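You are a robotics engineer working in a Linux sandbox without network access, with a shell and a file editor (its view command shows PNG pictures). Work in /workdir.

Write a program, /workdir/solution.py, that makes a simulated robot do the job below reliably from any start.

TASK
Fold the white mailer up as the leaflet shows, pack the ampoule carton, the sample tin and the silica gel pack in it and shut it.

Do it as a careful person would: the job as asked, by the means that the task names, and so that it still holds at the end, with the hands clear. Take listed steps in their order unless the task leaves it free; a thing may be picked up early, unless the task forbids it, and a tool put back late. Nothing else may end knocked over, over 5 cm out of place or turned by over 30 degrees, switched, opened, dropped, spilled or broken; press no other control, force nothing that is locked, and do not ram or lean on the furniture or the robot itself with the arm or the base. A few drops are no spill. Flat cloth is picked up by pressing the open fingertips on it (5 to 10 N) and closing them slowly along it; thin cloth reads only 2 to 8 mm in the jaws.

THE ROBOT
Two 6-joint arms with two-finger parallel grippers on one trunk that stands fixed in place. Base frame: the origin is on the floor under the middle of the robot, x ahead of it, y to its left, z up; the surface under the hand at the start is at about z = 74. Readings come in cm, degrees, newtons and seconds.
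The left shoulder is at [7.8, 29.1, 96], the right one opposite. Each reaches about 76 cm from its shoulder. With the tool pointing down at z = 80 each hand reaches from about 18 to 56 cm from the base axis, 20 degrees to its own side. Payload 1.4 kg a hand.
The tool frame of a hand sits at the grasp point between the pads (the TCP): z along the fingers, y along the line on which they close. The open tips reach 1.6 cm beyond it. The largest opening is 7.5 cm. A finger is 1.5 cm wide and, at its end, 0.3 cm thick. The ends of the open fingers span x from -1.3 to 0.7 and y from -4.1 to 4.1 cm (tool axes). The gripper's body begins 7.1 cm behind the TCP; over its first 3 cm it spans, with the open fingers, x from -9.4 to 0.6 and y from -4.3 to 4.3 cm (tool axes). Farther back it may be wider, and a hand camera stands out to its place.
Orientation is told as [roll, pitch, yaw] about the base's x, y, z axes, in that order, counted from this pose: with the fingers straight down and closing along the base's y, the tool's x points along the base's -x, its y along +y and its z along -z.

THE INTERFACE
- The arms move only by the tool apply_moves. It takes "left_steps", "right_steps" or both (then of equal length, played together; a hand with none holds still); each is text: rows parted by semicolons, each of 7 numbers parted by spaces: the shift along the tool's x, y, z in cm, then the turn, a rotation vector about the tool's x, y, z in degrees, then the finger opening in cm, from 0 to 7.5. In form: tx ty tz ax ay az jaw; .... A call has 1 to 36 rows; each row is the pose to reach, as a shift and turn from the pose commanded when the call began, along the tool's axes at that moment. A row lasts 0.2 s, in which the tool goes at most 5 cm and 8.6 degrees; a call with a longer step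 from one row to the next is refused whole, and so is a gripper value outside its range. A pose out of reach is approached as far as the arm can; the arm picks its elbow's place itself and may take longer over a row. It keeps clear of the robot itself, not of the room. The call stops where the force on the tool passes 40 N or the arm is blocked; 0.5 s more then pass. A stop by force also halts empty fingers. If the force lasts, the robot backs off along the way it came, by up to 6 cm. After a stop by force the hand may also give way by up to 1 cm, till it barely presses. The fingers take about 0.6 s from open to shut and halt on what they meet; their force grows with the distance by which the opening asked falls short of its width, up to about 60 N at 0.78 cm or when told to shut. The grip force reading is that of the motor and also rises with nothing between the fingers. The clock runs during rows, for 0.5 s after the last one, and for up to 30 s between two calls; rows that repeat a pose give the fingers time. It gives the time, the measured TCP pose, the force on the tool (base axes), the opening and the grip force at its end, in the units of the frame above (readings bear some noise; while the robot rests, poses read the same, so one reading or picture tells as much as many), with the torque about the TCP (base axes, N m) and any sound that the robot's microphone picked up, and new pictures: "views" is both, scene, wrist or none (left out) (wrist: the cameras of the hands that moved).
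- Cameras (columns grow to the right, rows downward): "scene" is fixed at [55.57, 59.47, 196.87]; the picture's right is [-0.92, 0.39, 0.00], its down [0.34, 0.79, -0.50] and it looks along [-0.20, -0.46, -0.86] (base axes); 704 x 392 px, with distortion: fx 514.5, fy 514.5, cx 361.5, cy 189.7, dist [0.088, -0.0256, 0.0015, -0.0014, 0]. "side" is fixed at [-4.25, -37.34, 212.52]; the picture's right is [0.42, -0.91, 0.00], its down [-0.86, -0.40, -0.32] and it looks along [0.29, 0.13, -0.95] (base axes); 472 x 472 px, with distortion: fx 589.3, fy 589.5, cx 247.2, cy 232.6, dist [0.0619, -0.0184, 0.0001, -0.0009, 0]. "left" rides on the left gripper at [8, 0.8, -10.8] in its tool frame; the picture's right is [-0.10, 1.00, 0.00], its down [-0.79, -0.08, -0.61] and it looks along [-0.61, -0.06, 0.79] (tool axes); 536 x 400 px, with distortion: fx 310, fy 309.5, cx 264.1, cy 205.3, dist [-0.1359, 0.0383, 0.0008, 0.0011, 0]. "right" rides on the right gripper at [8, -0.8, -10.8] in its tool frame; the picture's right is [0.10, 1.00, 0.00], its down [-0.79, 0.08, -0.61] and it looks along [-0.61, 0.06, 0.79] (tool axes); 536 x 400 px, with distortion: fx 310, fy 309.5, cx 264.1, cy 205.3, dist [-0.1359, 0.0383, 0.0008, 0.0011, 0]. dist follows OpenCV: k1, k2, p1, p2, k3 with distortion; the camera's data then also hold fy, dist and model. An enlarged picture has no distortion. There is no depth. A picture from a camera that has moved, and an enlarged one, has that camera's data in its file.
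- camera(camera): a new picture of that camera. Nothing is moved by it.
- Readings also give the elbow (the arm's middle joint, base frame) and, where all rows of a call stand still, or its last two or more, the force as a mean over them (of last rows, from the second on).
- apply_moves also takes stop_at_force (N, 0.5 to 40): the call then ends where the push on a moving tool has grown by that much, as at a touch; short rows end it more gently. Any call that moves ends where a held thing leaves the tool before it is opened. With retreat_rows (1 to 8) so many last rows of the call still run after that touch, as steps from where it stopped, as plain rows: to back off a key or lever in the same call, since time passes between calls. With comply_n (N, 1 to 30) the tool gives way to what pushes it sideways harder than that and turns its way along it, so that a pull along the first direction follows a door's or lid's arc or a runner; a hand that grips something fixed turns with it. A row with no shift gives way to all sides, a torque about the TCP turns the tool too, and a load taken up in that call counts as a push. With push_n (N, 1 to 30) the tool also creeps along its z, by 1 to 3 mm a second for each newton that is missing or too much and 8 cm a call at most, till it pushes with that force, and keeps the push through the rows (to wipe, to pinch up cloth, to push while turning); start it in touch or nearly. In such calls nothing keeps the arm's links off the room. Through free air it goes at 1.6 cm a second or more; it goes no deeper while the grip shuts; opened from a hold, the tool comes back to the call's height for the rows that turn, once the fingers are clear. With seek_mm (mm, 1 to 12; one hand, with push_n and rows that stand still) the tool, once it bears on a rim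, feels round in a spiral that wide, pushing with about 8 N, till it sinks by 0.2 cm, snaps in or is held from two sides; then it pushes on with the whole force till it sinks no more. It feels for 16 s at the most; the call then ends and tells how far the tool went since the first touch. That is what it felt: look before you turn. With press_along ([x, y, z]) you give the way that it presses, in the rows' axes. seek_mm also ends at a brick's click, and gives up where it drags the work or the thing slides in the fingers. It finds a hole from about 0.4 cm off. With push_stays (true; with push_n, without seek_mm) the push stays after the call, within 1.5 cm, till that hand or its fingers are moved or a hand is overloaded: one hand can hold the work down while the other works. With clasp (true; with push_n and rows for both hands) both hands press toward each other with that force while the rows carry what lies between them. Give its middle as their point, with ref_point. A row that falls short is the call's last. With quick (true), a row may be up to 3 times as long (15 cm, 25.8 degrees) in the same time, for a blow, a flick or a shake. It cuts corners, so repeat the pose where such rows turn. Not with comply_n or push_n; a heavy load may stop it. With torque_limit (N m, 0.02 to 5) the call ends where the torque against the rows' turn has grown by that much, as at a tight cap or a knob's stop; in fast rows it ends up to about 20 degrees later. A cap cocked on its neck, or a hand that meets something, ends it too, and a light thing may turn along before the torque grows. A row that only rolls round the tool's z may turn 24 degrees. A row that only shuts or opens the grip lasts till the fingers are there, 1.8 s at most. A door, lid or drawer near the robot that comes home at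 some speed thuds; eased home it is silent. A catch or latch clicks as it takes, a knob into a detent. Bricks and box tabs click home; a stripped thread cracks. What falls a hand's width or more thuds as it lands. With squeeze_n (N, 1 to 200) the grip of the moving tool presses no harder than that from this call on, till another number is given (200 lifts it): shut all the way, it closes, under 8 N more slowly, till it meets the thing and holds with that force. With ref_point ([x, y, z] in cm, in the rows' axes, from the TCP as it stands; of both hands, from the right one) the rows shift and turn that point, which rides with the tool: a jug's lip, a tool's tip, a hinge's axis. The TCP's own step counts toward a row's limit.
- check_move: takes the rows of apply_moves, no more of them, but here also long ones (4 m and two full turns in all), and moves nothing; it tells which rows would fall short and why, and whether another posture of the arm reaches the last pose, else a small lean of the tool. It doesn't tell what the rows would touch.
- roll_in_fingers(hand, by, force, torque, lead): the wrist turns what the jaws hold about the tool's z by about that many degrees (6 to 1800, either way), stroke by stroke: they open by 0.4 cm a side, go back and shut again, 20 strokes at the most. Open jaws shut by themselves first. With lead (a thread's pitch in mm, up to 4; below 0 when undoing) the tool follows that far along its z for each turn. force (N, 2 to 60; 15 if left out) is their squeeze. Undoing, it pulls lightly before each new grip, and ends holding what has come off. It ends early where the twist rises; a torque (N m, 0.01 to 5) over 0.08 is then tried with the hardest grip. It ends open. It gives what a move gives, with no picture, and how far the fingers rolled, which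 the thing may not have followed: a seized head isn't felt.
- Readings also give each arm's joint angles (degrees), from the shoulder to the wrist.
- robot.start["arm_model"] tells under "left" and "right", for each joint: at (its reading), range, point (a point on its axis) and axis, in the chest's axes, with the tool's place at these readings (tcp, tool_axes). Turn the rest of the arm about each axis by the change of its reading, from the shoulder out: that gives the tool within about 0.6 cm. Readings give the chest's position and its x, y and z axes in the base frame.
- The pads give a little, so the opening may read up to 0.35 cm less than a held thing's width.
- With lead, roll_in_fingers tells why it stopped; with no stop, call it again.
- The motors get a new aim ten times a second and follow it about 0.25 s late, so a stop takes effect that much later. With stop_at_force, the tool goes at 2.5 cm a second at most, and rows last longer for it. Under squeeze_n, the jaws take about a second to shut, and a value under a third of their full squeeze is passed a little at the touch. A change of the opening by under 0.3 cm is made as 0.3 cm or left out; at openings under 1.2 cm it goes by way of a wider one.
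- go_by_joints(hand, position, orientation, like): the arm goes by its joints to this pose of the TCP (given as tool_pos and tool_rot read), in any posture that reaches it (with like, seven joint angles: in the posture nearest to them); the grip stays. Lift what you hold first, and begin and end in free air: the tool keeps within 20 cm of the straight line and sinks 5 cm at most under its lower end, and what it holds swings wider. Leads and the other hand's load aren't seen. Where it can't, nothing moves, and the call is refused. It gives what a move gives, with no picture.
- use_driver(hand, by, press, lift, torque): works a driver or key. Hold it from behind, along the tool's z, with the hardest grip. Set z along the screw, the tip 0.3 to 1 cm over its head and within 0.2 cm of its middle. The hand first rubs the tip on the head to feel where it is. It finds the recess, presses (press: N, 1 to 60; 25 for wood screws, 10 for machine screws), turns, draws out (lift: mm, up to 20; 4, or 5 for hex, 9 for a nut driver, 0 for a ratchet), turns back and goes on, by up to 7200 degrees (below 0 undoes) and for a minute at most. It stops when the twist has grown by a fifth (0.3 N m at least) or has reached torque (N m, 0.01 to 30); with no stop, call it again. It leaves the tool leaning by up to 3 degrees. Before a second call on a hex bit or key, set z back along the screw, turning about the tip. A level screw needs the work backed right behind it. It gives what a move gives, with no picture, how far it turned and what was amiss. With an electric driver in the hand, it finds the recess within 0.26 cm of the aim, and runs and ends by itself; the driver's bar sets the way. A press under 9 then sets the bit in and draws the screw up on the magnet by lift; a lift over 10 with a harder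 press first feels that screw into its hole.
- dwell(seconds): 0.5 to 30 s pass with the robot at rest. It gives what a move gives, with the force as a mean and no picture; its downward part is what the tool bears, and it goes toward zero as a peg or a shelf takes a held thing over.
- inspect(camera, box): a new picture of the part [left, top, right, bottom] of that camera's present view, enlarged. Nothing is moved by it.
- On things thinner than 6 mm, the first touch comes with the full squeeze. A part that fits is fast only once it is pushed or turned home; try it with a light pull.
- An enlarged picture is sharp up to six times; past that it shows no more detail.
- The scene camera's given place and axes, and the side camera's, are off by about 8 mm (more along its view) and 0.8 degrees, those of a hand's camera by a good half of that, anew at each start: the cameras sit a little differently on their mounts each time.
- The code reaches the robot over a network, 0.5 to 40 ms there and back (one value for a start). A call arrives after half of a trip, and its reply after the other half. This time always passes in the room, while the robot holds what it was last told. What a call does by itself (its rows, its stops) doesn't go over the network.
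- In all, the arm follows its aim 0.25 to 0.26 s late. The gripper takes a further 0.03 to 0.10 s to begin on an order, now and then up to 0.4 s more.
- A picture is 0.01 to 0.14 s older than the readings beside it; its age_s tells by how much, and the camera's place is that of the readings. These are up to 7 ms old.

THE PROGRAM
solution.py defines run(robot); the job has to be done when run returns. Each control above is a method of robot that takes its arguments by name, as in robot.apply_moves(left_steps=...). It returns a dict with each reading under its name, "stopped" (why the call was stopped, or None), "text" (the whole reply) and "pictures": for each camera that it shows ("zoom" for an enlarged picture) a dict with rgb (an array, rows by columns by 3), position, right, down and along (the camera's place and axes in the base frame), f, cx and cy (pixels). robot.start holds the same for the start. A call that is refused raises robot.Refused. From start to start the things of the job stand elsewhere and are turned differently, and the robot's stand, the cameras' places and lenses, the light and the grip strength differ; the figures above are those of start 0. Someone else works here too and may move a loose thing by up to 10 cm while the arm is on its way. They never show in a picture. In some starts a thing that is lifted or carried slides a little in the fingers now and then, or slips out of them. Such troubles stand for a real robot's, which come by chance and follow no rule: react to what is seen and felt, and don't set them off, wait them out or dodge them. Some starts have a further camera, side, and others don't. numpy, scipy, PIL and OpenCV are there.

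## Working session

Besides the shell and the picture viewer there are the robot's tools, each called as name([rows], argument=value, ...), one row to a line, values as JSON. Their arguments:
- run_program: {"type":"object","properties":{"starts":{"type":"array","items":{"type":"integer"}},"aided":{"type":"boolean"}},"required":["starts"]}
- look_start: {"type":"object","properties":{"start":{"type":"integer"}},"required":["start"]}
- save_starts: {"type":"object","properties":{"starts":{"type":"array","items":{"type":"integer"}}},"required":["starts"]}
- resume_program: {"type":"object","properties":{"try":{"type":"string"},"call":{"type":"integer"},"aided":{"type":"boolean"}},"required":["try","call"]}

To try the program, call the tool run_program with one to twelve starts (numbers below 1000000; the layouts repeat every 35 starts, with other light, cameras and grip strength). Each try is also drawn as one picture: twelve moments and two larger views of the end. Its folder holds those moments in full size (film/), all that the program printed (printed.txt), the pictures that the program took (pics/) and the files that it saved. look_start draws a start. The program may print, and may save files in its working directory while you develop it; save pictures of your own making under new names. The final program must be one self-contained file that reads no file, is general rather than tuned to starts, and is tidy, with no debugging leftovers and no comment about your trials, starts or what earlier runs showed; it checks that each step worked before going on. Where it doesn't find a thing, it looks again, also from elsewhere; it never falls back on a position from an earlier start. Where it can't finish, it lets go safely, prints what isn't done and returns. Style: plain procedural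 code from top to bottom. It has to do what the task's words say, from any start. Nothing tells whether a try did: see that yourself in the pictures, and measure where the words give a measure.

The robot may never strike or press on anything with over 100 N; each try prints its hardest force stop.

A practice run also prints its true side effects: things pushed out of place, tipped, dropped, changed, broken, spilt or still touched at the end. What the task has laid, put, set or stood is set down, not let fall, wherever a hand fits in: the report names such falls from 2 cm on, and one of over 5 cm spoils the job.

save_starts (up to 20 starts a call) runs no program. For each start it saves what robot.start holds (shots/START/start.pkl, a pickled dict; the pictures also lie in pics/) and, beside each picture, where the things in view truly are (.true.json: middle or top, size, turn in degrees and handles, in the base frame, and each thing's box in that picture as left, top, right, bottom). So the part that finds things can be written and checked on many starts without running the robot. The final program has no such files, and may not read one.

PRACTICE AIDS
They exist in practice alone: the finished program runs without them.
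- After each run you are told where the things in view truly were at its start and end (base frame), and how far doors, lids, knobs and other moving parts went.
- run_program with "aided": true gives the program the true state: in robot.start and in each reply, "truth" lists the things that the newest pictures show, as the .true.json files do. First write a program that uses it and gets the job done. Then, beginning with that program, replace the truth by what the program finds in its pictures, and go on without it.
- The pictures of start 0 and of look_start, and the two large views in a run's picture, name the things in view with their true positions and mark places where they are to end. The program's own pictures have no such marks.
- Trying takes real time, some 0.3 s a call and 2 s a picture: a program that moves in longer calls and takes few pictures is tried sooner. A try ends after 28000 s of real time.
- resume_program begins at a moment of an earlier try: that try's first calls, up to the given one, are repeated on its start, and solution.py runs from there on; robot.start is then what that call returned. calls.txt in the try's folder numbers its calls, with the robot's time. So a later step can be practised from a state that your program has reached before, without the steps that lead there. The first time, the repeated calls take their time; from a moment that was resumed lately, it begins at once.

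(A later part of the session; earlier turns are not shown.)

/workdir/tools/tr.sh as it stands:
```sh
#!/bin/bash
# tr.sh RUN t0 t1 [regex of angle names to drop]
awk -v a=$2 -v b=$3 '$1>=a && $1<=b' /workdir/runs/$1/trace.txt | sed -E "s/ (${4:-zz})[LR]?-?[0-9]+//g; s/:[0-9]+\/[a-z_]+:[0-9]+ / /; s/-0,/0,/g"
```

```bash
cd /workdir && cat src/touch.py src/survey.py
```

```text
# ---------------------------------------------------------------- touching the mailer
def W(x, y, z):
    """A point of the mailer's frame in the base frame."""
    origin, axes = box_frame()
    return origin + axes @ np.array([x, y, z], float)


def V(x, y, z):
    """A direction of the mailer's frame in the base frame."""
    return box_frame()[1] @ np.array([x, y, z], float)


def B(p):
    """A point of the base frame in the mailer's frame."""
    origin, axes = box_frame()
    return (p - origin) @ axes


def att(heading, lean=0, bank=0, side=1):
    """Tool axes relative to the mailer; side = -1 gives the mirror image.

    The hand's broad side points along heading, it leans away from that side and banks to the right of it."""
    if side < 0:
        heading, bank = 180 - heading, -bank
    return turn(Z, S["box"][2] + heading) @ turn(X, bank) @ turn(Y, -lean) @ DOWN


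def keyed(knots, attitudes, side=1):
    """An attitude that changes smoothly with an angle."""
    return lambda t: att(*[np.interp(t, knots, column) for column in zip(*attitudes)], side)


def normal(name, angles):
    return box_frame()[1] @ panel_frames(angles)[name][0][:, 2]


def tip_corners(rot, jaw):
    return np.array([[x, s * (jaw / 2 + y), 0] for x in (-0.67, 0.67) for s in (1, -1) for y in (0, 0.3)]) @ rot.T


def contact(name, angles, x, y, rot, jaw=0, face=-1, finger=0):
    """Where the hand must be for a fingertip to touch this point of a panel's outer (-1) or inner (1) face."""
    n = normal(name, angles) * face
    corners, off = tip_corners(rot, jaw), 0
    if finger:
        off = -rot[:, 1] * finger * jaw / 2
        corners = corners[(corners @ rot[:, 1]) * finger > 0] + off
    return W(*on_panel(name, angles, x, y, face * CARD / 2)) + off - n * (corners @ n).min()


def against(name, angles, x, y, rot, jaw=0, face=-1):
    """Like contact, but the panel's edge may also rest on the side of a finger."""
    back = np.arange(0, 6.8, 0.15)[:, None]
    wide = 0.67 - np.linspace(0, 1, 6) * (1.35 + 0.9 * back)
    thick = jaw / 2 + np.interp(back, [0, 2.5, 6.7], [0.3, 0.8, 2.7]) + 0 * wide
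    skin = np.vstack([np.c_[wide.ravel(), s * thick.ravel(), -(back + 0 * wide).ravel()] for s in (1, -1)])
    axes = box_frame()[1] @ panel_frames(angles)[name][0]
    local = skin @ rot.T @ axes + [x, y, 0]
    outline = np.array(PANELS[name][3], np.float32)
    over = np.array([cv2.pointPolygonTest(outline, (float(a), float(b)), False) >= 0 for a, b in local[:, :2]])
    return W(*on_panel(name, angles, x, y, face * CARD / 2)) - face * axes[:, 2] * (face * local[over, 2]).min()


def force(hand):
    return np.array(S["reply"][hand + "_contact_force"])


def hand_on(side):
    return HANDS[side > 0]


def named(panel, side):
    return panel + (" R" if side > 0 else " L")


def shift(hand, *ways, step=2.5):
    """Move a hand by these offsets from its last pose, keeping its attitude."""
    p, rot, jaw, _ = meant_pose(hand)
    move({hand: [(p + way, rot, jaw) for way in ways]}, step=step)


def set_jaw(hand, jaw):
    p, rot, _, _ = meant_pose(hand)
    move({hand: [(p, rot, jaw)] * 2})
    return S["reply"][hand + "_width"]


def press(hand, newtons):
    """Press down where the hand is, without pushing sideways."""
    p, rot, jaw, push = meant_pose(hand)
    for wanted in (0.65 * newtons, newtons):
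        push = push - (wanted * Z - force(hand)) * (0.6, 0.6, 1)
        move({hand: [(p, rot, jaw, push)]}, step=0.3)


def confirm_place():
    before = S["box"]
    survey()
    if np.abs((S["box"] - before) / (2, 2, 6)).max() > 1:
        raise Trouble("the mailer has been moved")


def hold(hand, x, y, rot, newtons=20, jaw=0, above=5):
    """Come down on the card and pin it to the table."""
    def spot(height):
        return W(x, y, CARD + height) - Z * tip_corners(rot, jaw)[:, 2].min() * (jaw > 0)

    swing(hand, spot(above + 3), rot, jaw)
    confirm_place()
    move({hand: [(spot(above), rot, jaw), (spot(1.2), rot, jaw)]}, step=2)
    move({hand: [(spot(0.03), rot, jaw), (spot(0.03), rot, jaw, -5 * Z)]}, step=0.3)
    press(hand, newtons)
    survey()


def let_up(hand, height):
    back = -0.8 * meant_pose(hand)[1][:, 2]
    shift(hand, 0 * back, back, back + height * Z, step=1.5)


def unpinch(hand):
    """Open the jaws and draw the hand back along its fingers."""
    shift(hand, 0 * Z)
    set_jaw(hand, 3)
    shift(hand, -8 * meant_pose(hand)[1][:, 2], step=1.5)


def park(side):
    """Take a hand to its place beside and above the mailer, from where its camera sees it."""
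    swing(hand_on(side), W(18 * side, -4, 16), att(165, 26, 0, side), 7.5)


def take_stock(ranges=None):
    """Park both hands, the one nearer to the middle first, and survey the mailer from there."""
    def wrist_out(side):
        p, rot = meant_pose(hand_on(side))[:2]
        return side * B(p + rot @ (-4.4, 0, -18))[0]

    for side in sorted((-1, 1), key=wrist_out):
        park(side)
    survey(ranges)


def put_down(hand):
    """If the hand holds a thing, lower it until it rests."""
    p, rot = tip_pose(hand)
    if S["reply"][hand + "_finger_force"] > 5 and S["reply"][hand + "_width"] > 2.5:
        try:
            move({hand: [(np.r_[p[:2], TABLE + 0.4], rot, 0)]}, step=0.4, stop_at_force=8, carrying=True)
        except Trouble as trouble:
            print("While putting down:", trouble)


def back_off():
    """Let go of whatever the hands touch and draw them clear, by any way that is free."""
    for side in sorted((-1, 1), key=lambda side: abs(force(hand_on(side))[2])):
        hand = hand_on(side)
        put_down(hand)
        p, rot = tip_pose(hand)
        low = max(0, TABLE + 14 - p[2])
        back, out = -min(low, 9) * rot[:, 2], -5 * side * Y
        for ways in ([0.3 * back, back, back + (low - back[2]) * Z + out], [low * Z, low * Z + out], [out]):
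            try:
                if S["reply"][hand + "_finger_force"] > 5:
                    set_jaw(hand, min(7.5, S["reply"][hand + "_width"] + 1.5))
                shift(hand, *ways, step=1)
                break
            except Trouble as trouble:
                print("While drawing back:", trouble)
# ---------------------------------------------------------------- finding the mailer's place and creases
NAMES = list(PANELS)
GRID = 20  # cells per cm in the map of the flat blank


def lineage(name):
    return [name] + lineage(PANELS[name][0]) if name else []


def make_map():
    """For each cell of the flat blank the number of its panel, or -1."""
    cells = np.full((64 * GRID, 64 * GRID), -1, np.int16)
    for number, panel in enumerate(PANELS.values()):
        cv2.fillPoly(cells, [np.round(((np.array(panel[3]) + 32) * GRID - 0.5) * 8).astype(np.int32)], number, shift=3)
    return cells


def panel_at(points):
    cell = np.clip((points[..., :2] + 32) * GRID, 0, 64 * GRID - 1).astype(int)
    return PANEL_MAP[cell[..., 1], cell[..., 0]]


def make_rims():
    """Points on the panels' rims: panel number, place on the flat blank, way off the panel, whether it is a cut edge."""
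    rims = []
    for number, (name, panel) in enumerate(PANELS.items()):
        corners = np.array(panel[3])
        for a, b in zip(corners, np.roll(corners, -1, 0)):
            count = max(1, int(np.linalg.norm(b - a) / 0.45))
            out = unit([b[1] - a[1], a[0] - b[0]])
            for p in a + np.outer((np.arange(count) + 0.5) / count, b - a):
                way = out if panel_at(p - 0.15 * out) == number else -out
                other = panel_at(p + 0.15 * way)
                joined = other >= 0 and (NAMES[other] == panel[0] or PANELS[NAMES[other]][0] == name)
                if not (abs(p[0]) > 22.8 and 1.9 < abs(p[1]) < 4.4):
                    rims.append((number, (*p, CARD / 2), (*way, 0), not joined))
    rims += [(0, (8.75 * sx + 0.24 * e, sy * y, CARD / 2), (-e, 0, 0), True)
             for sx in (1, -1) for sy in (1, -1) for y in (2.3, 2.8, 3.4, 4.0) for e in (1, -1)]
    return [np.array(column) for column in zip(*rims)]


PANEL_MAP = make_map()
RIM_PANEL, RIM_POINT, RIM_OUT, RIM_CUT = make_rims()
MOVES = np.array([[crease in lineage(name) for name in NAMES] for crease in NAMES])  # which panels a crease carries


def arm_balls(hand, q, jaw, camera=True):
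    """Balls (x, y, z, radius) that together cover an arm."""
    p, rot, points, _ = true_chain(hand, q)
    tool = lambda *v: p + rot @ v
    wrist = tool(-4.4, 0, -16.6)
    motor = wrist + 7 * unit(points[4] - wrist)
    links = [(points[1], points[2], 6, 6), (points[2], points[3], 7, 5), (points[3], motor, 4.5, 4.5),
             (motor, wrist, 4, 4), (wrist, tool(-4.4, 0, -10), 4, 4.5)]
    for s in (1, -1):
        links += [(tool(0, s * (jaw / 2 + 0.2), 1.2), tool(-2.6, s * (jaw / 2 + 0.8), -5), 0.8, 3.3),
                  (tool(-1.5, 3 * s, -7.5), tool(-7.5, 3 * s, -7.5), 2.3, 2.3)]
    if camera:
        links += [(tool(0, 0, -13), tool(8, 0, -12.3), 1.2, 1.2), (tool(8, 0, -12.3), tool(9, 0, -13), 2.2, 2.2)]
    return np.vstack([np.linspace([*a, ra], [*b, rb], 2 + int(2 * np.linalg.norm(b - a) / min(ra, rb)))
                      for a, b, ra, rb in links])


def prepare(shot):
    """Add to a shot how white each pixel is, from 0 (as brown as the table) to 1 (card), and where the arms hide things."""
    image = cv2.GaussianBlur(shot["rgb"].astype(np.float32), (0, 0), 0.8) + 6
    shot["tint"], shot["light"] = np.log(image[..., 2] / image[..., 0]), image[..., 0].copy()
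    shot["white"] = (shot["tint"] - S["tints"].get(shot["name"], 0)) / 0.42
    shot["pose"] = camera_pose(shot)
    hidden = np.zeros(image.shape[:2], np.uint8)
    for hand, (q, jaw) in shot["arms"].items():
        balls = arm_balls(hand, q, jaw, hand != shot["name"])
        local = (balls[:, :3] - shot["pose"][0]) @ shot["pose"][1]
        for pixel, (x, y, z), radius in zip(project(shot, balls[:, :3])[0], local, balls[:, 3]):
            if z > radius and x * x + y * y < 3 * z * z:
                cv2.circle(hidden, np.round(pixel).astype(int).tolist(), int(radius * shot["f"][0] / z), 1, -1)
    shot["hidden"] = hidden
    return shot


def placed_panels(box, angles):
    """The rotations and shifts that take each panel from the flat blank to the base frame."""
    origin, axes = box_frame(box)
    frames = panel_frames(angles)
    return np.array([axes @ frames[n][0] for n in NAMES]), np.array([origin + axes @ frames[n][1] for n in NAMES])


def placed_rim(angles):
    """Where the panels' rim points are in the base frame."""
    rots, shifts = placed_panels(S["box"], angles)
    return np.einsum("nij,nj->ni", rots[RIM_PANEL], RIM_POINT) + shifts[RIM_PANEL]


def card_along(eye, points, rots, shifts):
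    """For rays from the eye through the points: how far before (below 0) or behind them card is first met."""
    way = points - eye
    start, local = np.einsum("kji,kj->ki", rots, eye - shifts), np.einsum("kji,nj->kni", rots, way)
    t = (CARD / 2 - start[:, 2:]) / (local[..., 2] + 1e-9)
    met = (t > 0) & (panel_at(start[:, None] + t[..., None] * local) == np.arange(len(rots))[:, None])
    return (np.where(met, t, 9).min(0) - 1) * np.linalg.norm(way, axis=1)


def rims_in(shot, pose, rots, shifts, chosen):
    """The chosen rim points at which white should turn to brown in a picture.

    Gives their numbers, places, pixels, outward directions in the picture and outward pixels per cm of movement."""
    covered = [NAMES.index(name) for name in S["locked"] if "ear" in name]
    number = np.nonzero(chosen & ~np.isin(RIM_PANEL, covered))[0]
    rot, cut = rots[RIM_PANEL[number]], RIM_CUT[number]
    points = np.einsum("nij,nj->ni", rot, RIM_POINT[number]) + shifts[RIM_PANEL[number]]
    out, view = np.einsum("nij,nj->ni", rot, RIM_OUT[number]), unit(pose[0] - points)
    facing = (rot[:, :, 2] * view).sum(1)
    points += rot[:, :, 2] * (np.sign(facing) * CARD / 2)[:, None] + out * np.where(cut, 0, 0.08)[:, None]
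    pixels, inside = project(shot, points, pose)
    across = unit(cross(cross(out, rot[:, :, 2]), view) + 1e-9)
    across *= np.sign((across * out).sum(1, keepdims=True))
    keep = inside & (np.abs(facing) > 0.1)
    keep[keep] = shot["hidden"][pixels[keep, 1].astype(int), pixels[keep, 0].astype(int)] == 0
    keep[keep] = card_along(pose[0], points[keep] - 0.15 * across[keep], rots, shifts) > -0.3
    table_behind = points[:, 2] - TABLE < 35 * view[:, 2]
    keep[keep] = ((cut & ((out * view).sum(1) > 0.3))[keep]
                  | table_behind[keep] & (card_along(pose[0], points[keep] + 0.4 * across[keep], rots, shifts) > 50))
    number, points, pixels, across, along = (v[keep] for v in (number, points, pixels, across, cross(out, rot[:, :, 2])))
    tangent = unit(project(shot, points + 0.01 * along, pose)[0] - pixels + 1e-12)
    moved = (project(shot, points + 0.01 * across, pose)[0] - pixels) / 0.01
    outward = unit(moved - tangent * (moved * tangent).sum(1, keepdims=True) + 1e-12)
    return number, points, pixels, outward, across * (moved * outward).sum(1, keepdims=True)


def edge_profiles(shot, pixels, outward, radius):
    """How clearly white turns to brown, from 0 to 1, at each whole pixel from -radius to radius along the outward way."""
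    line = sample(shot["white"], pixels[:, None] + np.arange(-radius - 1.5, radius + 2)[None, :, None] * outward[:, None])
    drop = np.minimum(line[:, :-3], 1.1) - np.maximum(line[:, 3:], -0.1)
    return np.clip(drop - 0.1, 0, None) / (drop.clip(0.1) + 0.25) * np.clip(3 * line[:, :-3] - 0.4, 0, 1)


def search_place(shots, box, angles, chosen, reach):
    """The best place for the mailer within reach cm of box, judged by the chosen rim points."""
    rots, shifts = placed_panels(box, angles)
    steps = np.linspace(-reach, reach, 17)
    tries = np.stack(np.meshgrid(steps, steps, 4 * steps), -1).reshape(-1, 3)
    score = -((tries / (reach, reach, 4 * reach)) ** 2).sum(1)
    for shot in shots:
        _, points, pixels, outward, gain = (v[::2] for v in rims_in(shot, shot["pose"], rots, shifts, chosen))
        if len(points):
            scale = np.median(np.linalg.norm(gain, axis=1))
            radius, slack = int(2 * reach * scale) + 2, max(1, int(reach / 12 * scale + 0.5))
            profiles = cv2.dilate(edge_profiles(shot, pixels, outward, radius).astype(np.float32), np.ones((1, 2 * slack + 1)))
            profiles[:, [0, -1]] = 0
            spin = np.radians((cross(Z, points - box_frame(box)[0]) * gain).sum(1))
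            moved = np.clip(np.c_[gain[:, :2], spin] @ tries.T + radius + 0.5, 0, 2 * radius).astype(int)
            score += np.take_along_axis(profiles, moved, 1).sum(0)
    return box + tries[score.argmax()]


def search_crease(shots, box, angles, name, low, high, unsettled=()):
    """Angles of one crease and how well each fits the pictures."""
    chosen = ~MOVES[[NAMES.index(other) for other in unsettled]].any(0)[RIM_PANEL]
    tries, scores = np.arange(low, high + 0.1, 2.5), []
    for angle in tries:
        rots, shifts = placed_panels(box, {**angles, name: angle})
        score = 0
        for shot in shots:
            number, _, pixels, outward, gain = rims_in(shot, shot["pose"], rots, shifts, chosen)
            moving = MOVES[NAMES.index(name)][RIM_PANEL[number]]
            apart = pixels[moving, None] - pixels[~moving]
            scale = np.linalg.norm(gain[moving], axis=1, keepdims=True)
            same_edge = ((np.abs((apart * outward[~moving]).sum(2)) < 2.5 + 0.15 * scale)
                         & (np.linalg.norm(apart, axis=2) < 3 + 0.4 * scale) & (outward[moving] @ outward[~moving].T > 0.8))
            fresh = ~moving
            fresh[moving] = ~same_edge.any(1)
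            pixels, outward, gain = pixels[fresh], outward[fresh], gain[fresh]
            profiles = edge_profiles(shot, pixels, outward, 6)
            profiles *= np.abs(np.arange(-6, 7)) <= 1 + 0.15 * np.linalg.norm(gain, axis=1, keepdims=True)
            bare = sample(shot["white"], pixels - 5 * outward) < 0.25
            score += (profiles.max(1) - 0.12 - 0.3 * bare).sum() * (1 if shot["name"] in HANDS else 0.5)
        scores.append(score)
    return tries, np.array(scores)


def refine(shots, box, angles, doubt):
    """Fit the place and all creases closely. doubt tells how far each crease may be from its angle.

    Gives the place, the angles, and how many rim points of each panel were found and were in view."""
    count = 3 + len(NAMES)
    spread = np.r_[1, 1, 4, [doubt.get(name, 1.5) for name in NAMES]]
    for shot in shots:
        spread = np.r_[spread, np.repeat((0.1, 0.4) if shot["name"] in HANDS else (0.04, 0.01), 3) * (1 + shot.get("load", 0) / 8)]
    spread[3], change = 1e-3, np.zeros(len(spread))
    for tolerance in (0.35, 0.25, 0.15, 0.1):
        now = {name: angles.get(name, 0) + change[3 + i] for i, name in enumerate(NAMES)}
        rots, shifts = placed_panels(box + change[:3], now)
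        hinges = np.einsum("kij,kj->ki", rots, [(*panel[1], CARD / 2) for panel in PANELS.values()]) + shifts
        axes = np.einsum("kij,kj->ki", rots, [(*panel[2], 0) for panel in PANELS.values()])
        rows, offsets, panels, seen = [], [], [], []
        for i, shot in enumerate(shots):
            own = slice(count + 6 * i, count + 6 * i + 6)
            pose = nudged(shot["pose"], change[own])
            number, points, pixels, outward, gain = rims_in(shot, pose, rots, shifts, RIM_PANEL >= 0)
            scale = np.linalg.norm(gain, axis=1, keepdims=True)
            profiles = edge_profiles(shot, pixels, outward, 16)
            best = (profiles * np.exp(-0.5 * (np.arange(-15.9, 17) / (1 + 2 * tolerance * scale)) ** 2)).argmax(1)
            around = np.clip(best[:, None] + np.arange(-2, 3), 0, 32)
            mass = np.take_along_axis(profiles, around, 1) ** 2 + 1e-9
            clear = mass[:, 2] > 0.06
            gain, jac = gain / scale, np.zeros((len(points), len(spread)))
            jac[:, :2], jac[:, 2] = gain[:, :2], np.radians((cross(Z, points - box_frame(box)[0]) * gain).sum(1))
            jac[:, 3:count] = (np.radians((cross(axes[:, None], points - hinges[:, None]) * gain).sum(2))
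                               * MOVES[:, RIM_PANEL[number]]).T
            jac[:, own] = np.c_[-gain, -np.radians(cross(points - pose[0], gain))]
            rows.append(jac[clear])
            offsets.append((((mass * around).sum(1) / mass.sum(1) - 16) / scale[:, 0])[clear])
            panels.append(RIM_PANEL[number][clear])
            seen.append(RIM_PANEL[number])
        jac, offsets, panels, seen = np.vstack(rows), *map(np.concatenate, (offsets, panels, seen))
        step = np.zeros(len(spread))
        for _ in range(5):
            weight = 1 / (1 + ((offsets - jac @ step) / tolerance) ** 2) ** 2 / 0.25 ** 2
            normal = jac.T @ (jac * weight[:, None]) + np.diag(1 / spread ** 2)
            step = np.linalg.solve(normal, jac.T @ (weight * offsets) - change / spread ** 2)
        change += step
    found = np.bincount(panels[np.abs(offsets - jac @ step) < 0.15], minlength=len(NAMES))
    return dict(box=box + change[:3], angles={name: angles.get(name, 0) + change[3 + i] for i, name in enumerate(NAMES)},
                found=dict(zip(NAMES, found)), seen=dict(zip(NAMES, np.bincount(seen, minlength=len(NAMES)))),
                spread=np.sqrt(np.diag(np.linalg.inv(normal)))[:3])


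def fit_mailer(shots, box, angles, ranges, reach=1.5):
    """Find the mailer near box. ranges holds (low, high) for the creases that may have moved far from their angles."""
    angles = dict(angles)
    steady = ~MOVES[[NAMES.index(name) for name in ranges]].any(0)[RIM_PANEL]
    while reach > 0.5:
        box = search_place(shots, box, angles, steady, reach)
        reach *= 0.35
    order = sorted(ranges, key=NAMES.index)
    for i, name in enumerate(order):
        tries, scores = search_crease(shots, box, angles, name, *ranges[name], order[i + 1:])
        angles[name] = tries[(scores - np.minimum(np.abs(tries - angles[name]) / 6, 4)).argmax()]
    return refine(shots, box, angles, {name: 0.3 if name in S["locked"] else 5 if abs(angles[name]) > 3 else 1 for name in NAMES})


def zoom_on(points, margin=3.0):
    """An enlarged picture of these points from the scene camera."""
    scene = S["scene"]
    pixels = project(scene, points, camera_pose(scene))[0]
    margin *= scene["f"][0] / np.linalg.norm(points[0] - scene["pose"][0])
    size = np.array(scene["rgb"].shape[1::-1])
    low = np.clip(pixels.min(0) - margin, 0, size - 30)
    return look("scene", [*low, *np.clip(pixels.max(0) + margin, low + 30, size)])


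def survey(ranges=None):
    """Bring S["box"] and S["angles"] up to date.

    ranges holds (least, likely, most) for each crease that may have moved far."""
    angles = {**S["angles"], **{name: likely for name, (_, likely, _) in (ranges or {}).items()}, **S["locked"]}
    ranges = {name: (low, high) for name, (low, _, high) in (ranges or {}).items() if name not in S["locked"]}
    shots = [look(hand) for hand in HANDS]
    for reach in (1.5, 5, 12):
        views = shots + [zoom_on(placed_rim(angles), reach + 1)]
        fit = fit_mailer(views, S["box"], angles, ranges, reach)
        found, seen = sum(fit["found"].values()), sum(fit["seen"].values())
        if found > max(60, 0.4 * seen) and (fit["spread"] < (0.35, 0.35, 1.8)).all():
            S.update(box=fit["box"], angles=fit["angles"], fit=fit)
            return
    raise Trouble("the mailer is not where it was and cannot be made out")
```

View /workdir/tmp/a.png

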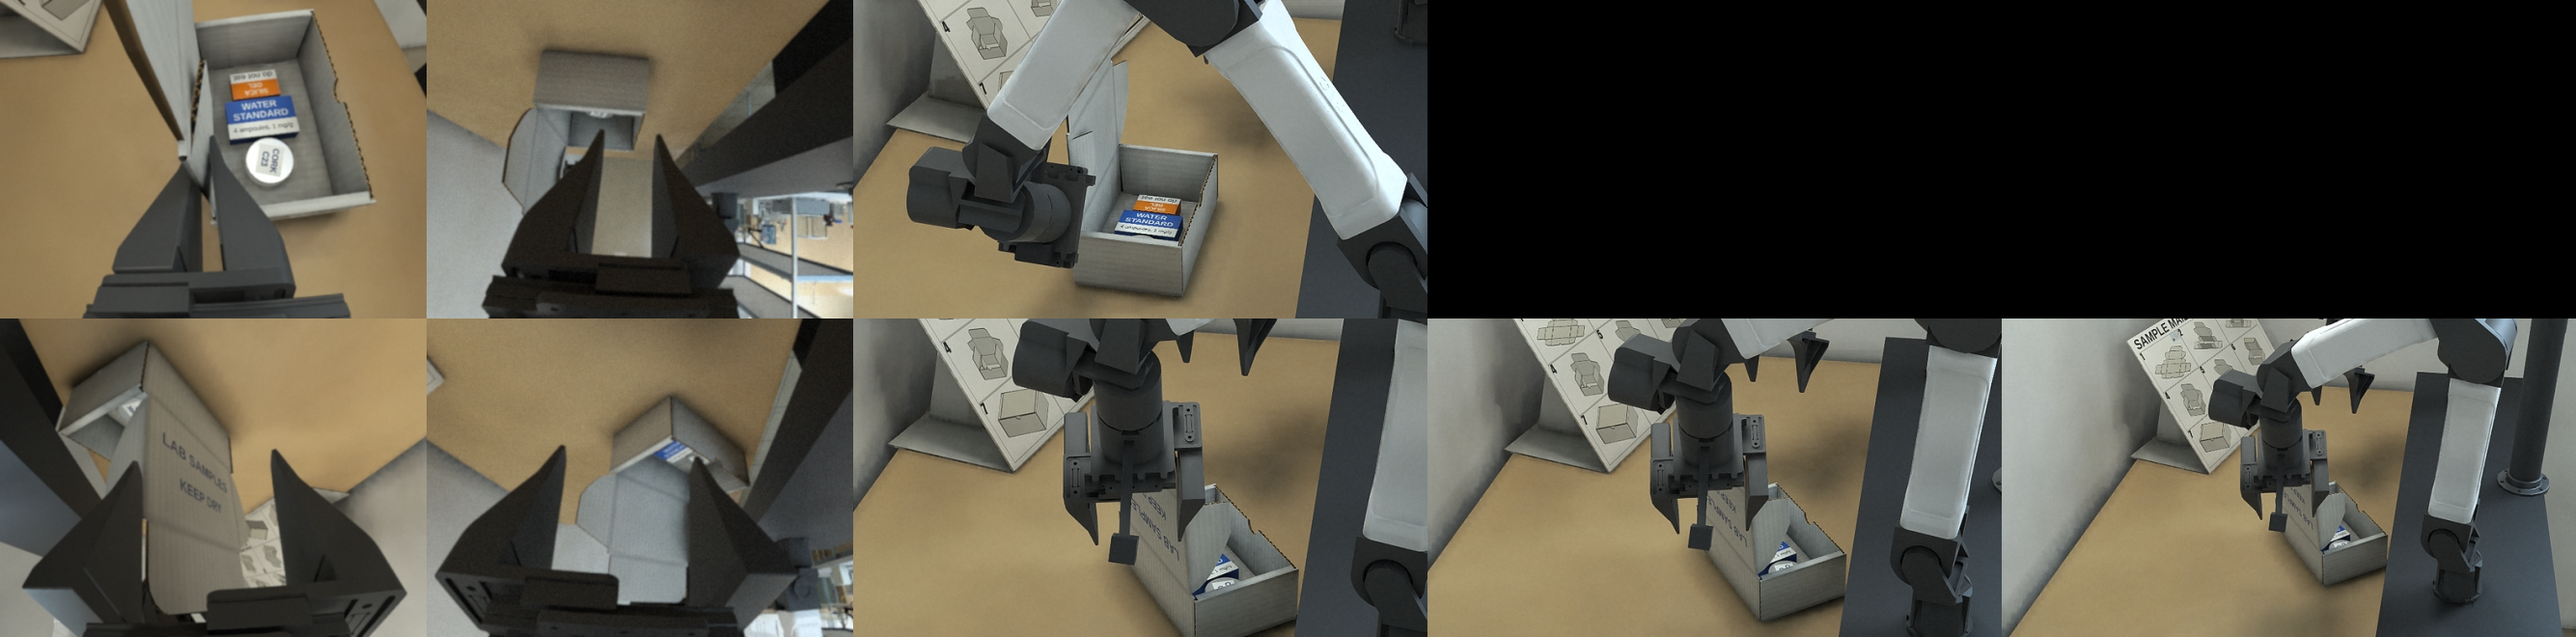

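```bash
cd /workdir && for r in 116_start127 116_start126 116_start125 116_start124 116_start123; do echo $r; grep -n "fold_wing" runs/$r/trace.txt | sed -E "s/ (fe|be|O|T|I)[LR]?-?[0-9]+//g; s/:[0-9]+\/[a-z_]+:[0-9]+ / /; s/-0,/0,/g" | cut -c1-200; done; tools/tr.sh 116_start128 690 716 'fe|be|O|T|I' | cut -c1-200
```

```text
116_start127
317:740 swing L(-18.5,9.1,13.1|1,-2,1|0.0,38) R(4.0,-5.9,4.5|0,0,7|0.3,53) d -0.1,0.1,-0.2 tilt1 B91 F90 WL28 l-6 
318:742 fold_wing L(-12.5,8.9,10.9|-1,2,-1|0.0,38) R(4.0,-5.9,4.5|0,-1,7|0.3,52) d -0.1,0.1,0.1 tilt1 B91 F90 WL28 
319:744 fold_wing L(-8.7,5.1,11.3|-3,3,-1|5.7,0) R(4.0,-5.9,4.5|1,0,6|0.3,54) d -0.1,0.1,0.1 tilt1 F90 WL88 l-5 
320:747 fold_wing L(-5.0,5.8,11.3|-2,-2,1|1.6,1) R(4.0,-5.9,4.5|1,-1,6|0.3,53) d -0.0,0.2,-0.9  F89 WL159 l-5 
321:748 set_jaw L(-5.0,5.9,11.4|-2,-2,1|0.6,53) R(4.0,-5.9,4.5|2,0,7|0.3,53) d -0.0,0.2,-0.9  F89 WL172 
327:760 swing L(-5.1,5.7,11.4|-1,0,1|0.6,53) R(18.4,8.6,13.0|0,0,-0|0.0,40) d 0.0,-0.0,-0.1  B91 WL172 
328:761 fold_wing L(-5.1,5.7,11.4|0,0,0|0.6,52) R(12.3,8.8,11.0|-1,-1,1|0.0,41) d 0.0,-0.0,-0.1  B91 WL172 
329:764 fold_wing L(-5.1,5.4,11.4|-3,0,1|0.6,53) R(8.7,5.0,11.4|2,1,-1|5.7,0) d -0.1,-0.6,-2.0  WL172 WR88 
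330:766 fold_wing L(-5.1,5.6,11.4|-2,0,-0|0.6,53) R(5.0,5.4,11.4|1,-3,1|1.8,0) d 0.0,-0.1,0.4  WL172 WR160 
331:768 set_jaw L(-5.1,5.6,11.4|-2,0,1|0.6,53) R(5.0,5.6,11.5|2,-1,0|0.7,48) d 0.0,-0.1,-0.1  B91 WL172 WR172 
116_start126
331:792 swing L(-18.3,8.7,13.1|0,0,1|0.0,42) R(4.2,-6.0,4.4|1,0,8|0.3,55) d -0.1,0.1,0.4  B91 F90 WL31 l-5 
332:794 fold_wing L(-12.4,8.4,10.9|0,1,-0|0.0,41) R(4.2,-6.0,4.4|1,0,6|0.3,55) d -0.1,0.1,0.4  F90 WL31 
333:797 fold_wing L(-8.8,5.0,11.3|-2,3,-2|5.8,0) R(4.2,-6.0,4.4|1,0,8|0.3,55) d -0.1,0.1,0.4  F90 WL88 l-3 
334:800 fold_wing L(-5.1,5.6,11.3|-2,-1,1|1.8,1) R(4.2,-5.9,4.4|2,0,7|0.3,55) d 0.1,0.2,-0.8  F90 WL155 l-4 
335:801 set_jaw L(-5.0,5.7,11.4|-3,1,-0|0.6,46) R(4.2,-5.9,4.4|3,-1,8|0.3,55) d -0.0,0.2,-0.8  F90 WL172 
341:814 swing L(-5.3,5.7,11.4|0,1,0|0.6,45) R(18.3,8.6,13.1|0,-1,0|0.0,42) d -0.1,0.1,0.3  B91 WL172 
342:815 fold_wing L(-5.3,5.7,11.4|0,-1,-0|0.6,46) R(12.4,8.7,11.1|1,2,-1|0.0,43) d -0.1,0.1,0.3  B91 WL172 
343:818 fold_wing L(-5.3,5.4,11.3|-2,-1,0|0.6,46) R(8.9,5.0,11.4|3,2,-1|5.7,0) d -0.4,-0.5,-2.1  WL172 WR81 
344:821 fold_wing L(-5.4,5.8,11.3|-2,0,-0|0.6,45) R(5.1,5.4,11.4|2,-4,0|1.8,1) d -0.2,0.1,0.3  WL172 WR159 
345:822 set_jaw L(-5.3,5.7,11.3|-2,0,0|0.6,46) R(5.0,5.6,11.4|2,-2,-1|0.6,44) d -0.2,-0.0,0.3  WL172 WR172 
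116_start125
356:845 swing L(-18.4,9.0,13.2|1,-2,1|0.0,45) R(4.3,-6.0,4.2|1,0,6|0.2,59) d -0.0,0.1,-0.3  B91 F90 WL31 l-5 
357:846 fold_wing L(-12.4,8.9,11.0|0,0,-1|0.0,45) R(4.3,-6.0,4.2|0,-1,6|0.2,59) d -0.0,0.1,-0.3  B91 F90 WL31 
358:849 fold_wing L(-8.8,5.2,11.5|-2,1,-2|5.7,0) R(4.3,-6.0,4.2|1,-2,7|0.2,59) d -0.0,0.1,-0.3  F90 WL87 l-3 
359:852 fold_wing L(-5.1,5.8,11.4|-2,-1,1|1.6,1) R(4.3,-5.9,4.2|0,-1,6|0.2,59) d 0.2,0.2,-1.0  F90 WL158 l-4 
360:853 set_jaw L(-5.0,5.9,11.5|-4,2,1|0.6,59) R(4.3,-5.9,4.2|2,-1,9|0.2,58) d 0.2,0.2,-1.0  F90 WL172 
366:865 swing L(-5.3,5.6,11.5|0,1,0|0.6,59) R(18.3,8.7,13.2|-1,-1,0|0.0,45) d 0.1,-0.0,-0.0  B91 WL172 
367:866 fold_wing L(-5.3,5.6,11.5|1,0,1|0.6,59) R(12.5,8.8,11.1|1,2,-0|0.0,45) d 0.1,-0.0,-0.0  B91 WL172 
368:869 fold_wing L(-5.4,5.2,11.4|-2,-3,1|0.6,59) R(8.9,5.1,11.3|2,3,-1|5.8,0) d -0.1,-0.6,-1.2  WL172 WR85 
369:871 fold_wing L(-5.4,5.5,11.5|-2,-1,0|0.6,58) R(5.1,5.4,11.3|2,-2,1|1.8,0) d -0.0,-0.1,0.7  WL172 WR161 
370:873 set_jaw L(-5.4,5.5,11.5|-1,-1,1|0.6,59) R(5.1,5.6,11.3|1,-2,0|0.6,53) d -0.0,-0.1,0.9  B91 WL172 WR172 
116_start124
303:710 swing L(-18.5,8.7,13.2|1,-1,0|0.0,39) R(4.2,-6.1,4.3|1,0,9|0.3,56) d 0.1,-0.0,-0.0  B91 F90 WL28 l-6 
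304:711 fold_wing L(-12.4,8.7,11.1|-1,2,-1|0.0,39) R(4.2,-6.1,4.3|0,0,8|0.3,56) d 0.1,-0.0,0.0  B91 F90 WL28 
305:714 fold_wing L(-8.9,4.9,11.4|-2,2,-1|5.7,0) R(4.2,-6.1,4.3|1,-1,10|0.3,56) d 0.1,-0.0,0.1  F90 WL85 
306:717 fold_wing L(-5.2,5.7,11.4|-2,-2,2|1.8,1) R(4.2,-6.1,4.3|0,1,9|0.3,55) d 0.2,0.1,-0.5  F90 WL154 l-5 
307:718 set_jaw L(-5.1,5.8,11.4|-3,1,1|0.6,46) R(4.2,-6.1,4.3|3,0,10|0.3,56) d 0.2,0.1,-0.5  F90 WL172 
313:730 swing L(-5.3,5.6,11.4|0,1,-0|0.6,46) R(18.5,8.7,13.1|-1,0,0|0.0,43) d 0.2,-0.1,0.2  B91 WL172 
314:732 fold_wing L(-5.3,5.6,11.4|0,0,0|0.6,46) R(12.4,8.8,11.3|-1,0,0|0.0,43) d 0.2,-0.1,0.2  B91 WL172 
315:735 fold_wing L(-5.3,5.3,11.4|-3,1,1|0.6,46) R(8.8,5.0,11.4|3,2,-1|5.8,0) d 0.0,-0.6,-1.5  WL172 WR88 
316:737 fold_wing L(-5.3,5.6,11.4|-1,1,0|0.6,46) R(5.1,5.4,11.3|2,-3,1|1.8,1) d 0.1,-0.2,0.8  B91 WL172 WR162 
317:739 set_jaw L(-5.3,5.6,11.4|-1,1,0|0.6,46) R(5.1,5.6,11.4|1,-1,1|0.7,50) d 0.2,-0.2,0.8  B91 WL172 WR172 
116_start123
299:713 swing L(-18.4,8.8,13.2|0,-2,1|0.0,28) R(3.8,-5.9,4.2|2,0,6|0.3,55) d 0.1,0.0,-0.0  B91 F90 WL28 l-6 
300:714 fold_wing L(-12.4,8.6,11.1|0,2,-0|0.0,29) R(3.8,-5.9,4.2|0,-1,4|0.3,56) d 0.1,0.0,-0.0  B91 F90 WL28 
301:718 fold_wing L(-8.8,5.0,11.2|-3,2,-1|5.8,0) R(3.8,-5.9,4.2|1,-1,7|0.3,55) d 0.1,0.0,-0.0  F90 WL86 l-4 
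302:720 fold_wing L(-5.1,5.7,11.3|-2,-1,1|1.8,0) R(3.9,-5.9,4.2|2,0,6|0.3,55) d 0.3,0.2,-1.4  F90 WL154 l-4 
303:726 set_jaw L(-5.1,5.9,11.3|-2,1,1|0.6,24) R(3.9,-5.9,4.2|1,0,7|0.3,55) d 0.2,0.2,-1.3  F90 WL172 
309:739 swing L(-5.4,5.6,11.3|0,0,0|0.6,55) R(18.3,8.6,13.1|0,-2,1|0.0,42) d 0.1,-0.1,-0.0  B91 WL172 
310:740 fold_wing L(-5.4,5.6,11.3|-1,0,-0|0.6,55) R(12.3,8.8,11.2|1,1,1|0.0,42) d 0.1,-0.1,-0.0  B91 WL172 
311:743 fold_wing L(-5.5,5.2,11.3|-3,0,0|0.6,55) R(8.7,4.8,11.3|3,2,-1|5.7,0) d -0.1,-0.6,-1.4  WL172 WR88 
312:746 fold_wing L(-5.5,5.5,11.4|-1,-1,0|0.6,55) R(4.9,5.4,11.4|1,-3,1|1.8,0) d 0.0,-0.2,0.4  B91 WL172 WR163 
313:747 set_jaw L(-5.5,5.5,11.4|-1,-1,-1|0.6,54) R(4.9,5.5,11.4|2,-3,0|0.7,48) d 0.1,-0.2,0.4  B91 WL172 WR172 
693 stand_lid L(-6.1,5.0,12.4|-3,4,-0|0.0,35) R(4.2,-5.9,4.1|1,-2,11|0.2,50) d 0.2,0.2,0.4 tilt2 F91 WL28 l11 
695 stand_lid L(-6.0,10.4,11.3|1,-2,1|0.0,35) R(4.2,-5.9,4.1|0,1,10|0.2,50) d 0.2,0.2,0.4  F90 WL28 l-4 
696 shift L(-15.9,10.5,11.6|1,-3,0|0.0,35) R(4.2,-5.9,4.1|2,-1,11|0.2,50) d 0.2,0.2,0.4  B91 F90 WL28 
697 swing L(-18.3,8.9,13.2|0,-1,-0|0.0,36) R(4.2,-5.9,4.1|1,0,10|0.2,50) d 0.2,0.2,0.3  B91 F90 WL28 l-4 
699 fold_wing L(-12.4,8.8,11.1|-1,3,-1|0.0,35) R(4.2,-5.9,4.1|1,-1,9|0.2,51) d 0.2,0.2,0.1  B91 F90 WL28 
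702 fold_wing L(-8.9,5.2,11.2|-2,2,-2|5.7,0) R(4.2,-5.9,4.1|2,0,11|0.2,50) d 0.2,0.2,0.4 tilt1 F90 WL82 
705 fold_wing L(-5.0,5.7,11.4|-2,-2,1|1.8,1) R(4.2,-5.9,4.1|1,0,10|0.2,50) d 0.2,0.3,-0.1  F90 WL155 l-4 
710 set_jaw L(-5.0,5.9,11.4|-3,1,0|0.7,6) R(4.2,-5.9,4.1|1,-1,11|0.2,50) d 0.2,0.3,-0.1  F90 WL172 
711 shut_lid L(-5.0,5.8,11.4|-2,3,0|0.7,6) R(4.2,-5.9,4.1|2,0,10|0.2,50) d 0.3,0.3,-0.2  F90 WL172 
712 shift L(-5.0,5.8,11.4|-1,3,1|0.7,5) R(4.0,-5.9,4.3|2,0,-0|0.2,50) d 0.3,0.3,-0.2  F90 WL172 
714 set_jaw L(-5.0,5.8,11.4|-1,2,1|0.7,6) R(3.9,-5.9,4.3|1,-1,-0|3.0,0) d 0.3,0.2,-0.2  F90 WL172 
715 shift L(-5.0,5.7,11.4|-1,2,-0|0.7,6) R(9.1,-5.8,10.1|-1,1,-0|3.0,0) d 0.3,0.2,-0.2  WL172 
```

```bash
cd /workdir && cat src/arm.py; awk '$0 ~ /(70[0-9]|71[0-9]|72[0-9])\.[0-9]/' runs/116_start128/calls.txt | cut -c1-260 | tail -32
```

```text
# ---------------------------------------------------------------- the arms
JOINTS = [0, 1, 3, 4, 5, 6]
DOWN = np.diag([-1.0, 1.0, -1.0])
TIP = np.array([-0.12, 0.0, 1.6])
STIFFNESS = np.array([260, 330, 320, 22, 17, 10.0])  # of the joints, N m per radian
# What is unknown about an arm: joint zeros, sag, base shift, base tilt, camera shift, camera tilt.
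ERROR_MEAN = np.r_[np.zeros(6), 0, 0.03, 0.04, 0.55, 0.15, 0, np.zeros(12)]
ERROR_SPREAD = np.r_[0.4, 0.4, 0.4, 2.5, 2.5, 2.5, 0.001, 0.05, 0.08, 0.15, 0.2, 0.001,
                     1.2, 1.2, 0.8, 0.3, 0.4, 0.1, 0.45, 0.45, 0.45, 0.45, 0.45, 0.45]


def from_rpy(rpy):
    return turn(Z, rpy[2]) @ turn(Y, rpy[1]) @ turn(X, rpy[0]) @ DOWN


def to_rpy(rot):
    return Rotation.from_matrix(rot @ DOWN).as_euler("xyz", degrees=True)


def set_up(robot):
    start = robot.start
    chest, axes = np.array(start["chest position"]), np.array(start["chest axes"]).T
    S.update(robot=robot, reply=start, arm={}, error={}, aim={}, jaw={}, meant={}, clicks=0, locked={},
             angles=dict.fromkeys(PANELS, 0.0), tints={}, things={}, packed=[], lays=[], sightings=[])
    for hand in HANDS:
        m = start["arm_model"][hand]
        S["arm"][hand] = dict(
            at=np.array(m["at"])[JOINTS], limits=np.array(m["range"])[JOINTS],
            points=np.array(m["point"])[JOINTS] @ axes.T + chest, axes=unit(np.array(m["axis"])[JOINTS] @ axes.T),
            tcp=axes @ m["tcp"] + chest, rot=Rotation.from_matrix(axes @ np.array(m["tool_axes"]).T).as_matrix())
        S["error"][hand] = ERROR_MEAN.copy()
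        S["aim"][hand] = read_pose(hand)
        S["jaw"][hand] = start[hand + "_width"]


def read_pose(hand):
    return np.array(S["reply"][hand + "_tool_pos"]), from_rpy(S["reply"][hand + "_tool_rot"])


def read_joints(hand):
    return np.array(S["reply"][hand + "_joint angles"])[JOINTS]


def chain(hand, q):
    """The TCP's place and axes, and each joint's place and axis, as the motors would read them."""
    arm = S["arm"][hand]
    rot, shift, points, axes = np.eye(3), np.zeros(3), [], []
    for point, axis, angle in zip(arm["points"], arm["axes"], q - arm["at"]):
        points.append(rot @ point + shift)
        axes.append(rot @ axis)
        rot = rot @ turn(axis, angle)
        shift = points[-1] - rot @ point
    return rot @ arm["tcp"] + shift, rot @ arm["rot"], np.array(points), np.array(axes)


def weight_torques(hand, q):
    p, rot, points, axes = chain(hand, q)
    middles = [(points[1] + points[2]) / 2, (points[2] + points[3]) / 2, points[4], p + rot @ (-4.4, 0, -10)]
    torques = np.zeros(6)
    for middle, mass, last in zip(middles, (1.3, 1.0, 0.7, 0.8), (2, 3, 4, 6)):
        torques[:last] += (axes[:last] * cross(middle - points[:last], -0.098 * mass * Z)).sum(1)
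    return torques


def true_chain(hand, q, error=None, torques=None):
    """Like chain, but where the arm truly is."""
    error = S["error"][hand] if error is None else error
    torques = weight_torques(hand, q) if torques is None else torques
    p, rot, points, axes = chain(hand, q + error[:6] + error[6:12] * torques)
    foot, tilt = S["arm"][hand]["points"][0], from_vector(error[15:18])
    shift = foot + error[12:15] - tilt @ foot
    return tilt @ p + shift, tilt @ rot, points @ tilt.T + shift, axes @ tilt.T


def solve(hand, tip, rot, q, rounds=30):
    """The joint readings that truly bring the fingertips to a pose, and by how much they miss it.

    Near the end of the reach the attitude gives way before the place does."""
    low, high = (S["arm"][hand]["limits"] + (2, -2)).T
    low[2] = 12
    for weight in (20, 4):
        for _ in range(rounds):
            p, now, points, axes = true_chain(hand, q)
            p = p + now @ TIP
            miss = np.r_[tip - p, np.radians(weight * to_vector(rot @ now.T))]
            if np.linalg.norm(miss) < 0.01:
                return q, 0.0
            jac = np.vstack([cross(axes, p - points).T, weight * axes.T])
            for _ in range(2):
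                step = np.degrees(np.linalg.solve(jac.T @ jac + (0.5 + miss @ miss) * np.eye(6), jac.T @ miss))
                jac[:, ((q <= low) & (step < 0)) | ((q >= high) & (step > 0))] = 0
            q = np.clip(q + step * min(1, 25 / max(np.abs(step).max(), 1e-9)), low, high)
    return q, np.linalg.norm(miss)


def tip_pose(hand):
    """Where the middle between the fingertips truly is, and the tool's axes."""
    q = read_joints(hand)
    p, rot = true_chain(hand, q)[:2]
    p = p + read_pose(hand)[0] - chain(hand, q)[0]
    return p + rot @ TIP, rot


def aimed_pose(hand):
    """The true pose that the arm was last told to take, and the joint readings that go with it."""
    p, rot = S["aim"][hand]
    q = read_joints(hand)
    for _ in range(4):
        now, now_rot, points, axes = chain(hand, q)
        jac = np.vstack([cross(axes, now - points).T, 20 * axes.T])
        miss = np.r_[p - now, np.radians(20 * to_vector(rot @ now_rot.T))]
        q = q + np.degrees(np.linalg.solve(jac.T @ jac + 0.5 * np.eye(6), jac.T @ miss))
    p, rot = true_chain(hand, q)[:2]
    return p + rot @ TIP, rot, q


def bridge(start, end):
    """Rows that lead from one (TCP place, axes) to another (TCP place, axes, opening) in allowed steps."""
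    twist = to_vector(end[1] @ start[1].T)
    count = int(max(np.linalg.norm(end[0] - start[0]) / 1.0, np.linalg.norm(twist) / 4)) + 1
    return [(start[0] + t * (end[0] - start[0]), from_vector(t * twist) @ start[1], end[2])
            for t in np.arange(1, count + 1) / count]


def padded(rows):
    count = max(map(len, rows.values()))
    return {hand: poses + poses[-1:] * (count - len(poses)) for hand, poses in rows.items()}


def as_steps(hand, poses):
    """Poses (TCP place, axes, opening) in the form that the robot takes."""
    p0, rot0 = S["aim"][hand]
    return {hand + "_steps": ";".join(
        " ".join("%.3f" % v for v in (*(rot0.T @ (p - p0)), *to_vector(rot0.T @ rot), np.clip(jaw, 0, 7.5)))
        for p, rot, jaw in poses)}


def send(rows, carrying=False, **options):
    """Play rows of (TCP place, axes, opening) as the motors read them, for one hand or both.

    Card that slides out of the jaws ends a call; the remaining rows are then played on.
    Gives False if the touch that was asked for by stop_at_force came."""
    for hand in rows:
        S["meant"].pop(hand, None)
    while len(next(iter(rows.values()))):
        steps = {}
        for hand, poses in rows.items():
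            steps.update(as_steps(hand, poses[:36]))
        reply = S["reply"] = S["robot"].apply_moves(**steps, **options)
        S["clicks"] += sum(line.count("click") for line in reply["text"].split("\n") if "heard" in line)
        for hand, poses in rows.items():
            S["aim"][hand], S["jaw"][hand] = poses[:36][-1][:2], poses[:36][-1][2]
        if reply["stopped"] and "left the tool" in reply["stopped"] and not carrying:
            row = int(re.search(r"row (\d+)", reply["stopped"]).group(1))
            rest = {hand: rows[hand][min(row, len(rows[hand]) - 1):] if hand in rows else [(*S["aim"][hand], S["jaw"][hand])]
                    for hand in HANDS}
            S["aim"] = {hand: read_pose(hand) for hand in HANDS}
            lead = padded({hand: bridge(S["aim"][hand], rest[hand][0]) for hand in HANDS})
            rows = padded({hand: lead[hand] + rest[hand][1:] for hand in HANDS})
        elif reply["stopped"]:
            S["aim"], S["meant"] = {hand: read_pose(hand) for hand in HANDS}, {}
            if "stop_at_force" in options and "left the tool" not in reply["stopped"]:
                return False
            raise Trouble(reply["stopped"])
        else:
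            for hand in rows:
                short = re.search(hand + " hand out of reach.*", reply["text"])
                if short:
                    take_up_aim(hand)
                    raise Trouble(short.group())
            rows = {hand: poses[36:] for hand, poses in rows.items()}
    return True


def take_up_aim(hand):
    """Make the robot aim at the pose that the hand has, after a call that left its aim unknown."""
    p, rot = S["aim"][hand] = read_pose(hand)
    S["meant"].pop(hand, None)
    try:
        S["reply"] = S["robot"].go_by_joints(hand=hand, position=p.tolist(), orientation=to_rpy(rot).tolist())
    except S["robot"].Refused:
        pass


def move(paths, step=2.5, **options):
    """Take the fingertips through true poses (tip, axes, opening[, push in N]), at most step cm in a row.

    paths holds one list of poses for each hand that moves; the lists are played together.
    A push is made by aiming the soft joints beyond the pose."""
    paths = {hand: [(np.asarray(pose[0], float), *pose[1:], np.zeros(3))[:4] for pose in path] for hand, path in paths.items()}
    last = {hand: meant_pose(hand) for hand in paths}
    joints = {hand: aimed_pose(hand)[2] for hand in paths}
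    rows = {hand: [] for hand in paths}
    for i in range(max(map(len, paths.values()))):
        goals = {hand: path[min(i, len(path) - 1)] for hand, path in paths.items()}
        turns = {hand: to_vector(goals[hand][1] @ last[hand][1].T) for hand in paths}
        count = max(max(np.linalg.norm(goals[hand][0] - last[hand][0]) / step,
                        np.linalg.norm(goals[hand][3] - last[hand][3]) / 5,
                        np.linalg.norm(turns[hand]) / min(7.0, 3 + 2.5 * step), 1) for hand in paths)
        count = int(np.ceil(count - 1e-6))
        for hand in paths:
            (p0, rot0, jaw0, push0), (p1, _, jaw1, push1) = last[hand], goals[hand]
            for t in np.arange(1, count + 1) / count:
                tip = p0 + t * (p1 - p0)
                q, miss = solve(hand, tip, from_vector(t * turns[hand]) @ rot0, joints[hand])
                if miss > 1.5:
                    raise Trouble("the %s hand cannot reach %s" % (hand, np.round(p1, 1)))
                joints[hand] = q
                points, axes = chain(hand, q)[2:]
                give = np.degrees(cross(axes, (tip - points) / 100) @ (push0 + t * (push1 - push0)) / STIFFNESS)
                rows[hand].append((*chain(hand, q + give)[:2], jaw0 + t * (jaw1 - jaw0)))
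        last = goals
    done = send(rows, **options)
    if done:
        S["meant"].update(last)
    return done


def meant_pose(hand):
    """The last pose of the last path, or else the pose that the arm aims at."""
    return S["meant"].get(hand) or (*aimed_pose(hand)[:2], S["jaw"][hand], np.zeros(3))


def swing(hand, tip, rot, jaw=None, **options):
    """Go through free air by turning all joints evenly, and let the arm settle."""
    q0 = aimed_pose(hand)[2]
    for roll in (q0[5], 90, -90):
        q1, miss = solve(hand, np.asarray(tip, float), rot, np.r_[q0[:5], roll])
        if miss < 0.05:
            break
    if miss > 1.5:
        raise Trouble("the %s hand cannot reach %s" % (hand, np.round(tip, 1)))
    jaw = S["jaw"][hand] if jaw is None else jaw
    for count in range(2, 200):
        poses = [S["aim"][hand]] + [chain(hand, q0 + t * (q1 - q0))[:2] for t in np.arange(1, count + 1) / count]
        if all(np.linalg.norm(b[0] - a[0]) < 4.5 and np.linalg.norm(to_vector(b[1] @ a[1].T)) < 8
               for a, b in zip(poses, poses[1:])):
            break
    return send({hand: [(p, r, jaw) for p, r in poses[1:] + poses[-1:] * 2]}, **options)
503 701.9 s apply_moves
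504 704.8 s apply_moves
505 710.5 s apply_moves
506 711.4 s apply_moves
507 712.5 s apply_moves
508 713.7 s apply_moves
509 715.4 s apply_moves
510 716.9 s apply_moves
511 716.9 s camera
512 716.9 s camera
513 717.0 s inspect
514 722.6 s apply_moves
515 724.1 s apply_moves
516 727.5 s apply_moves
```

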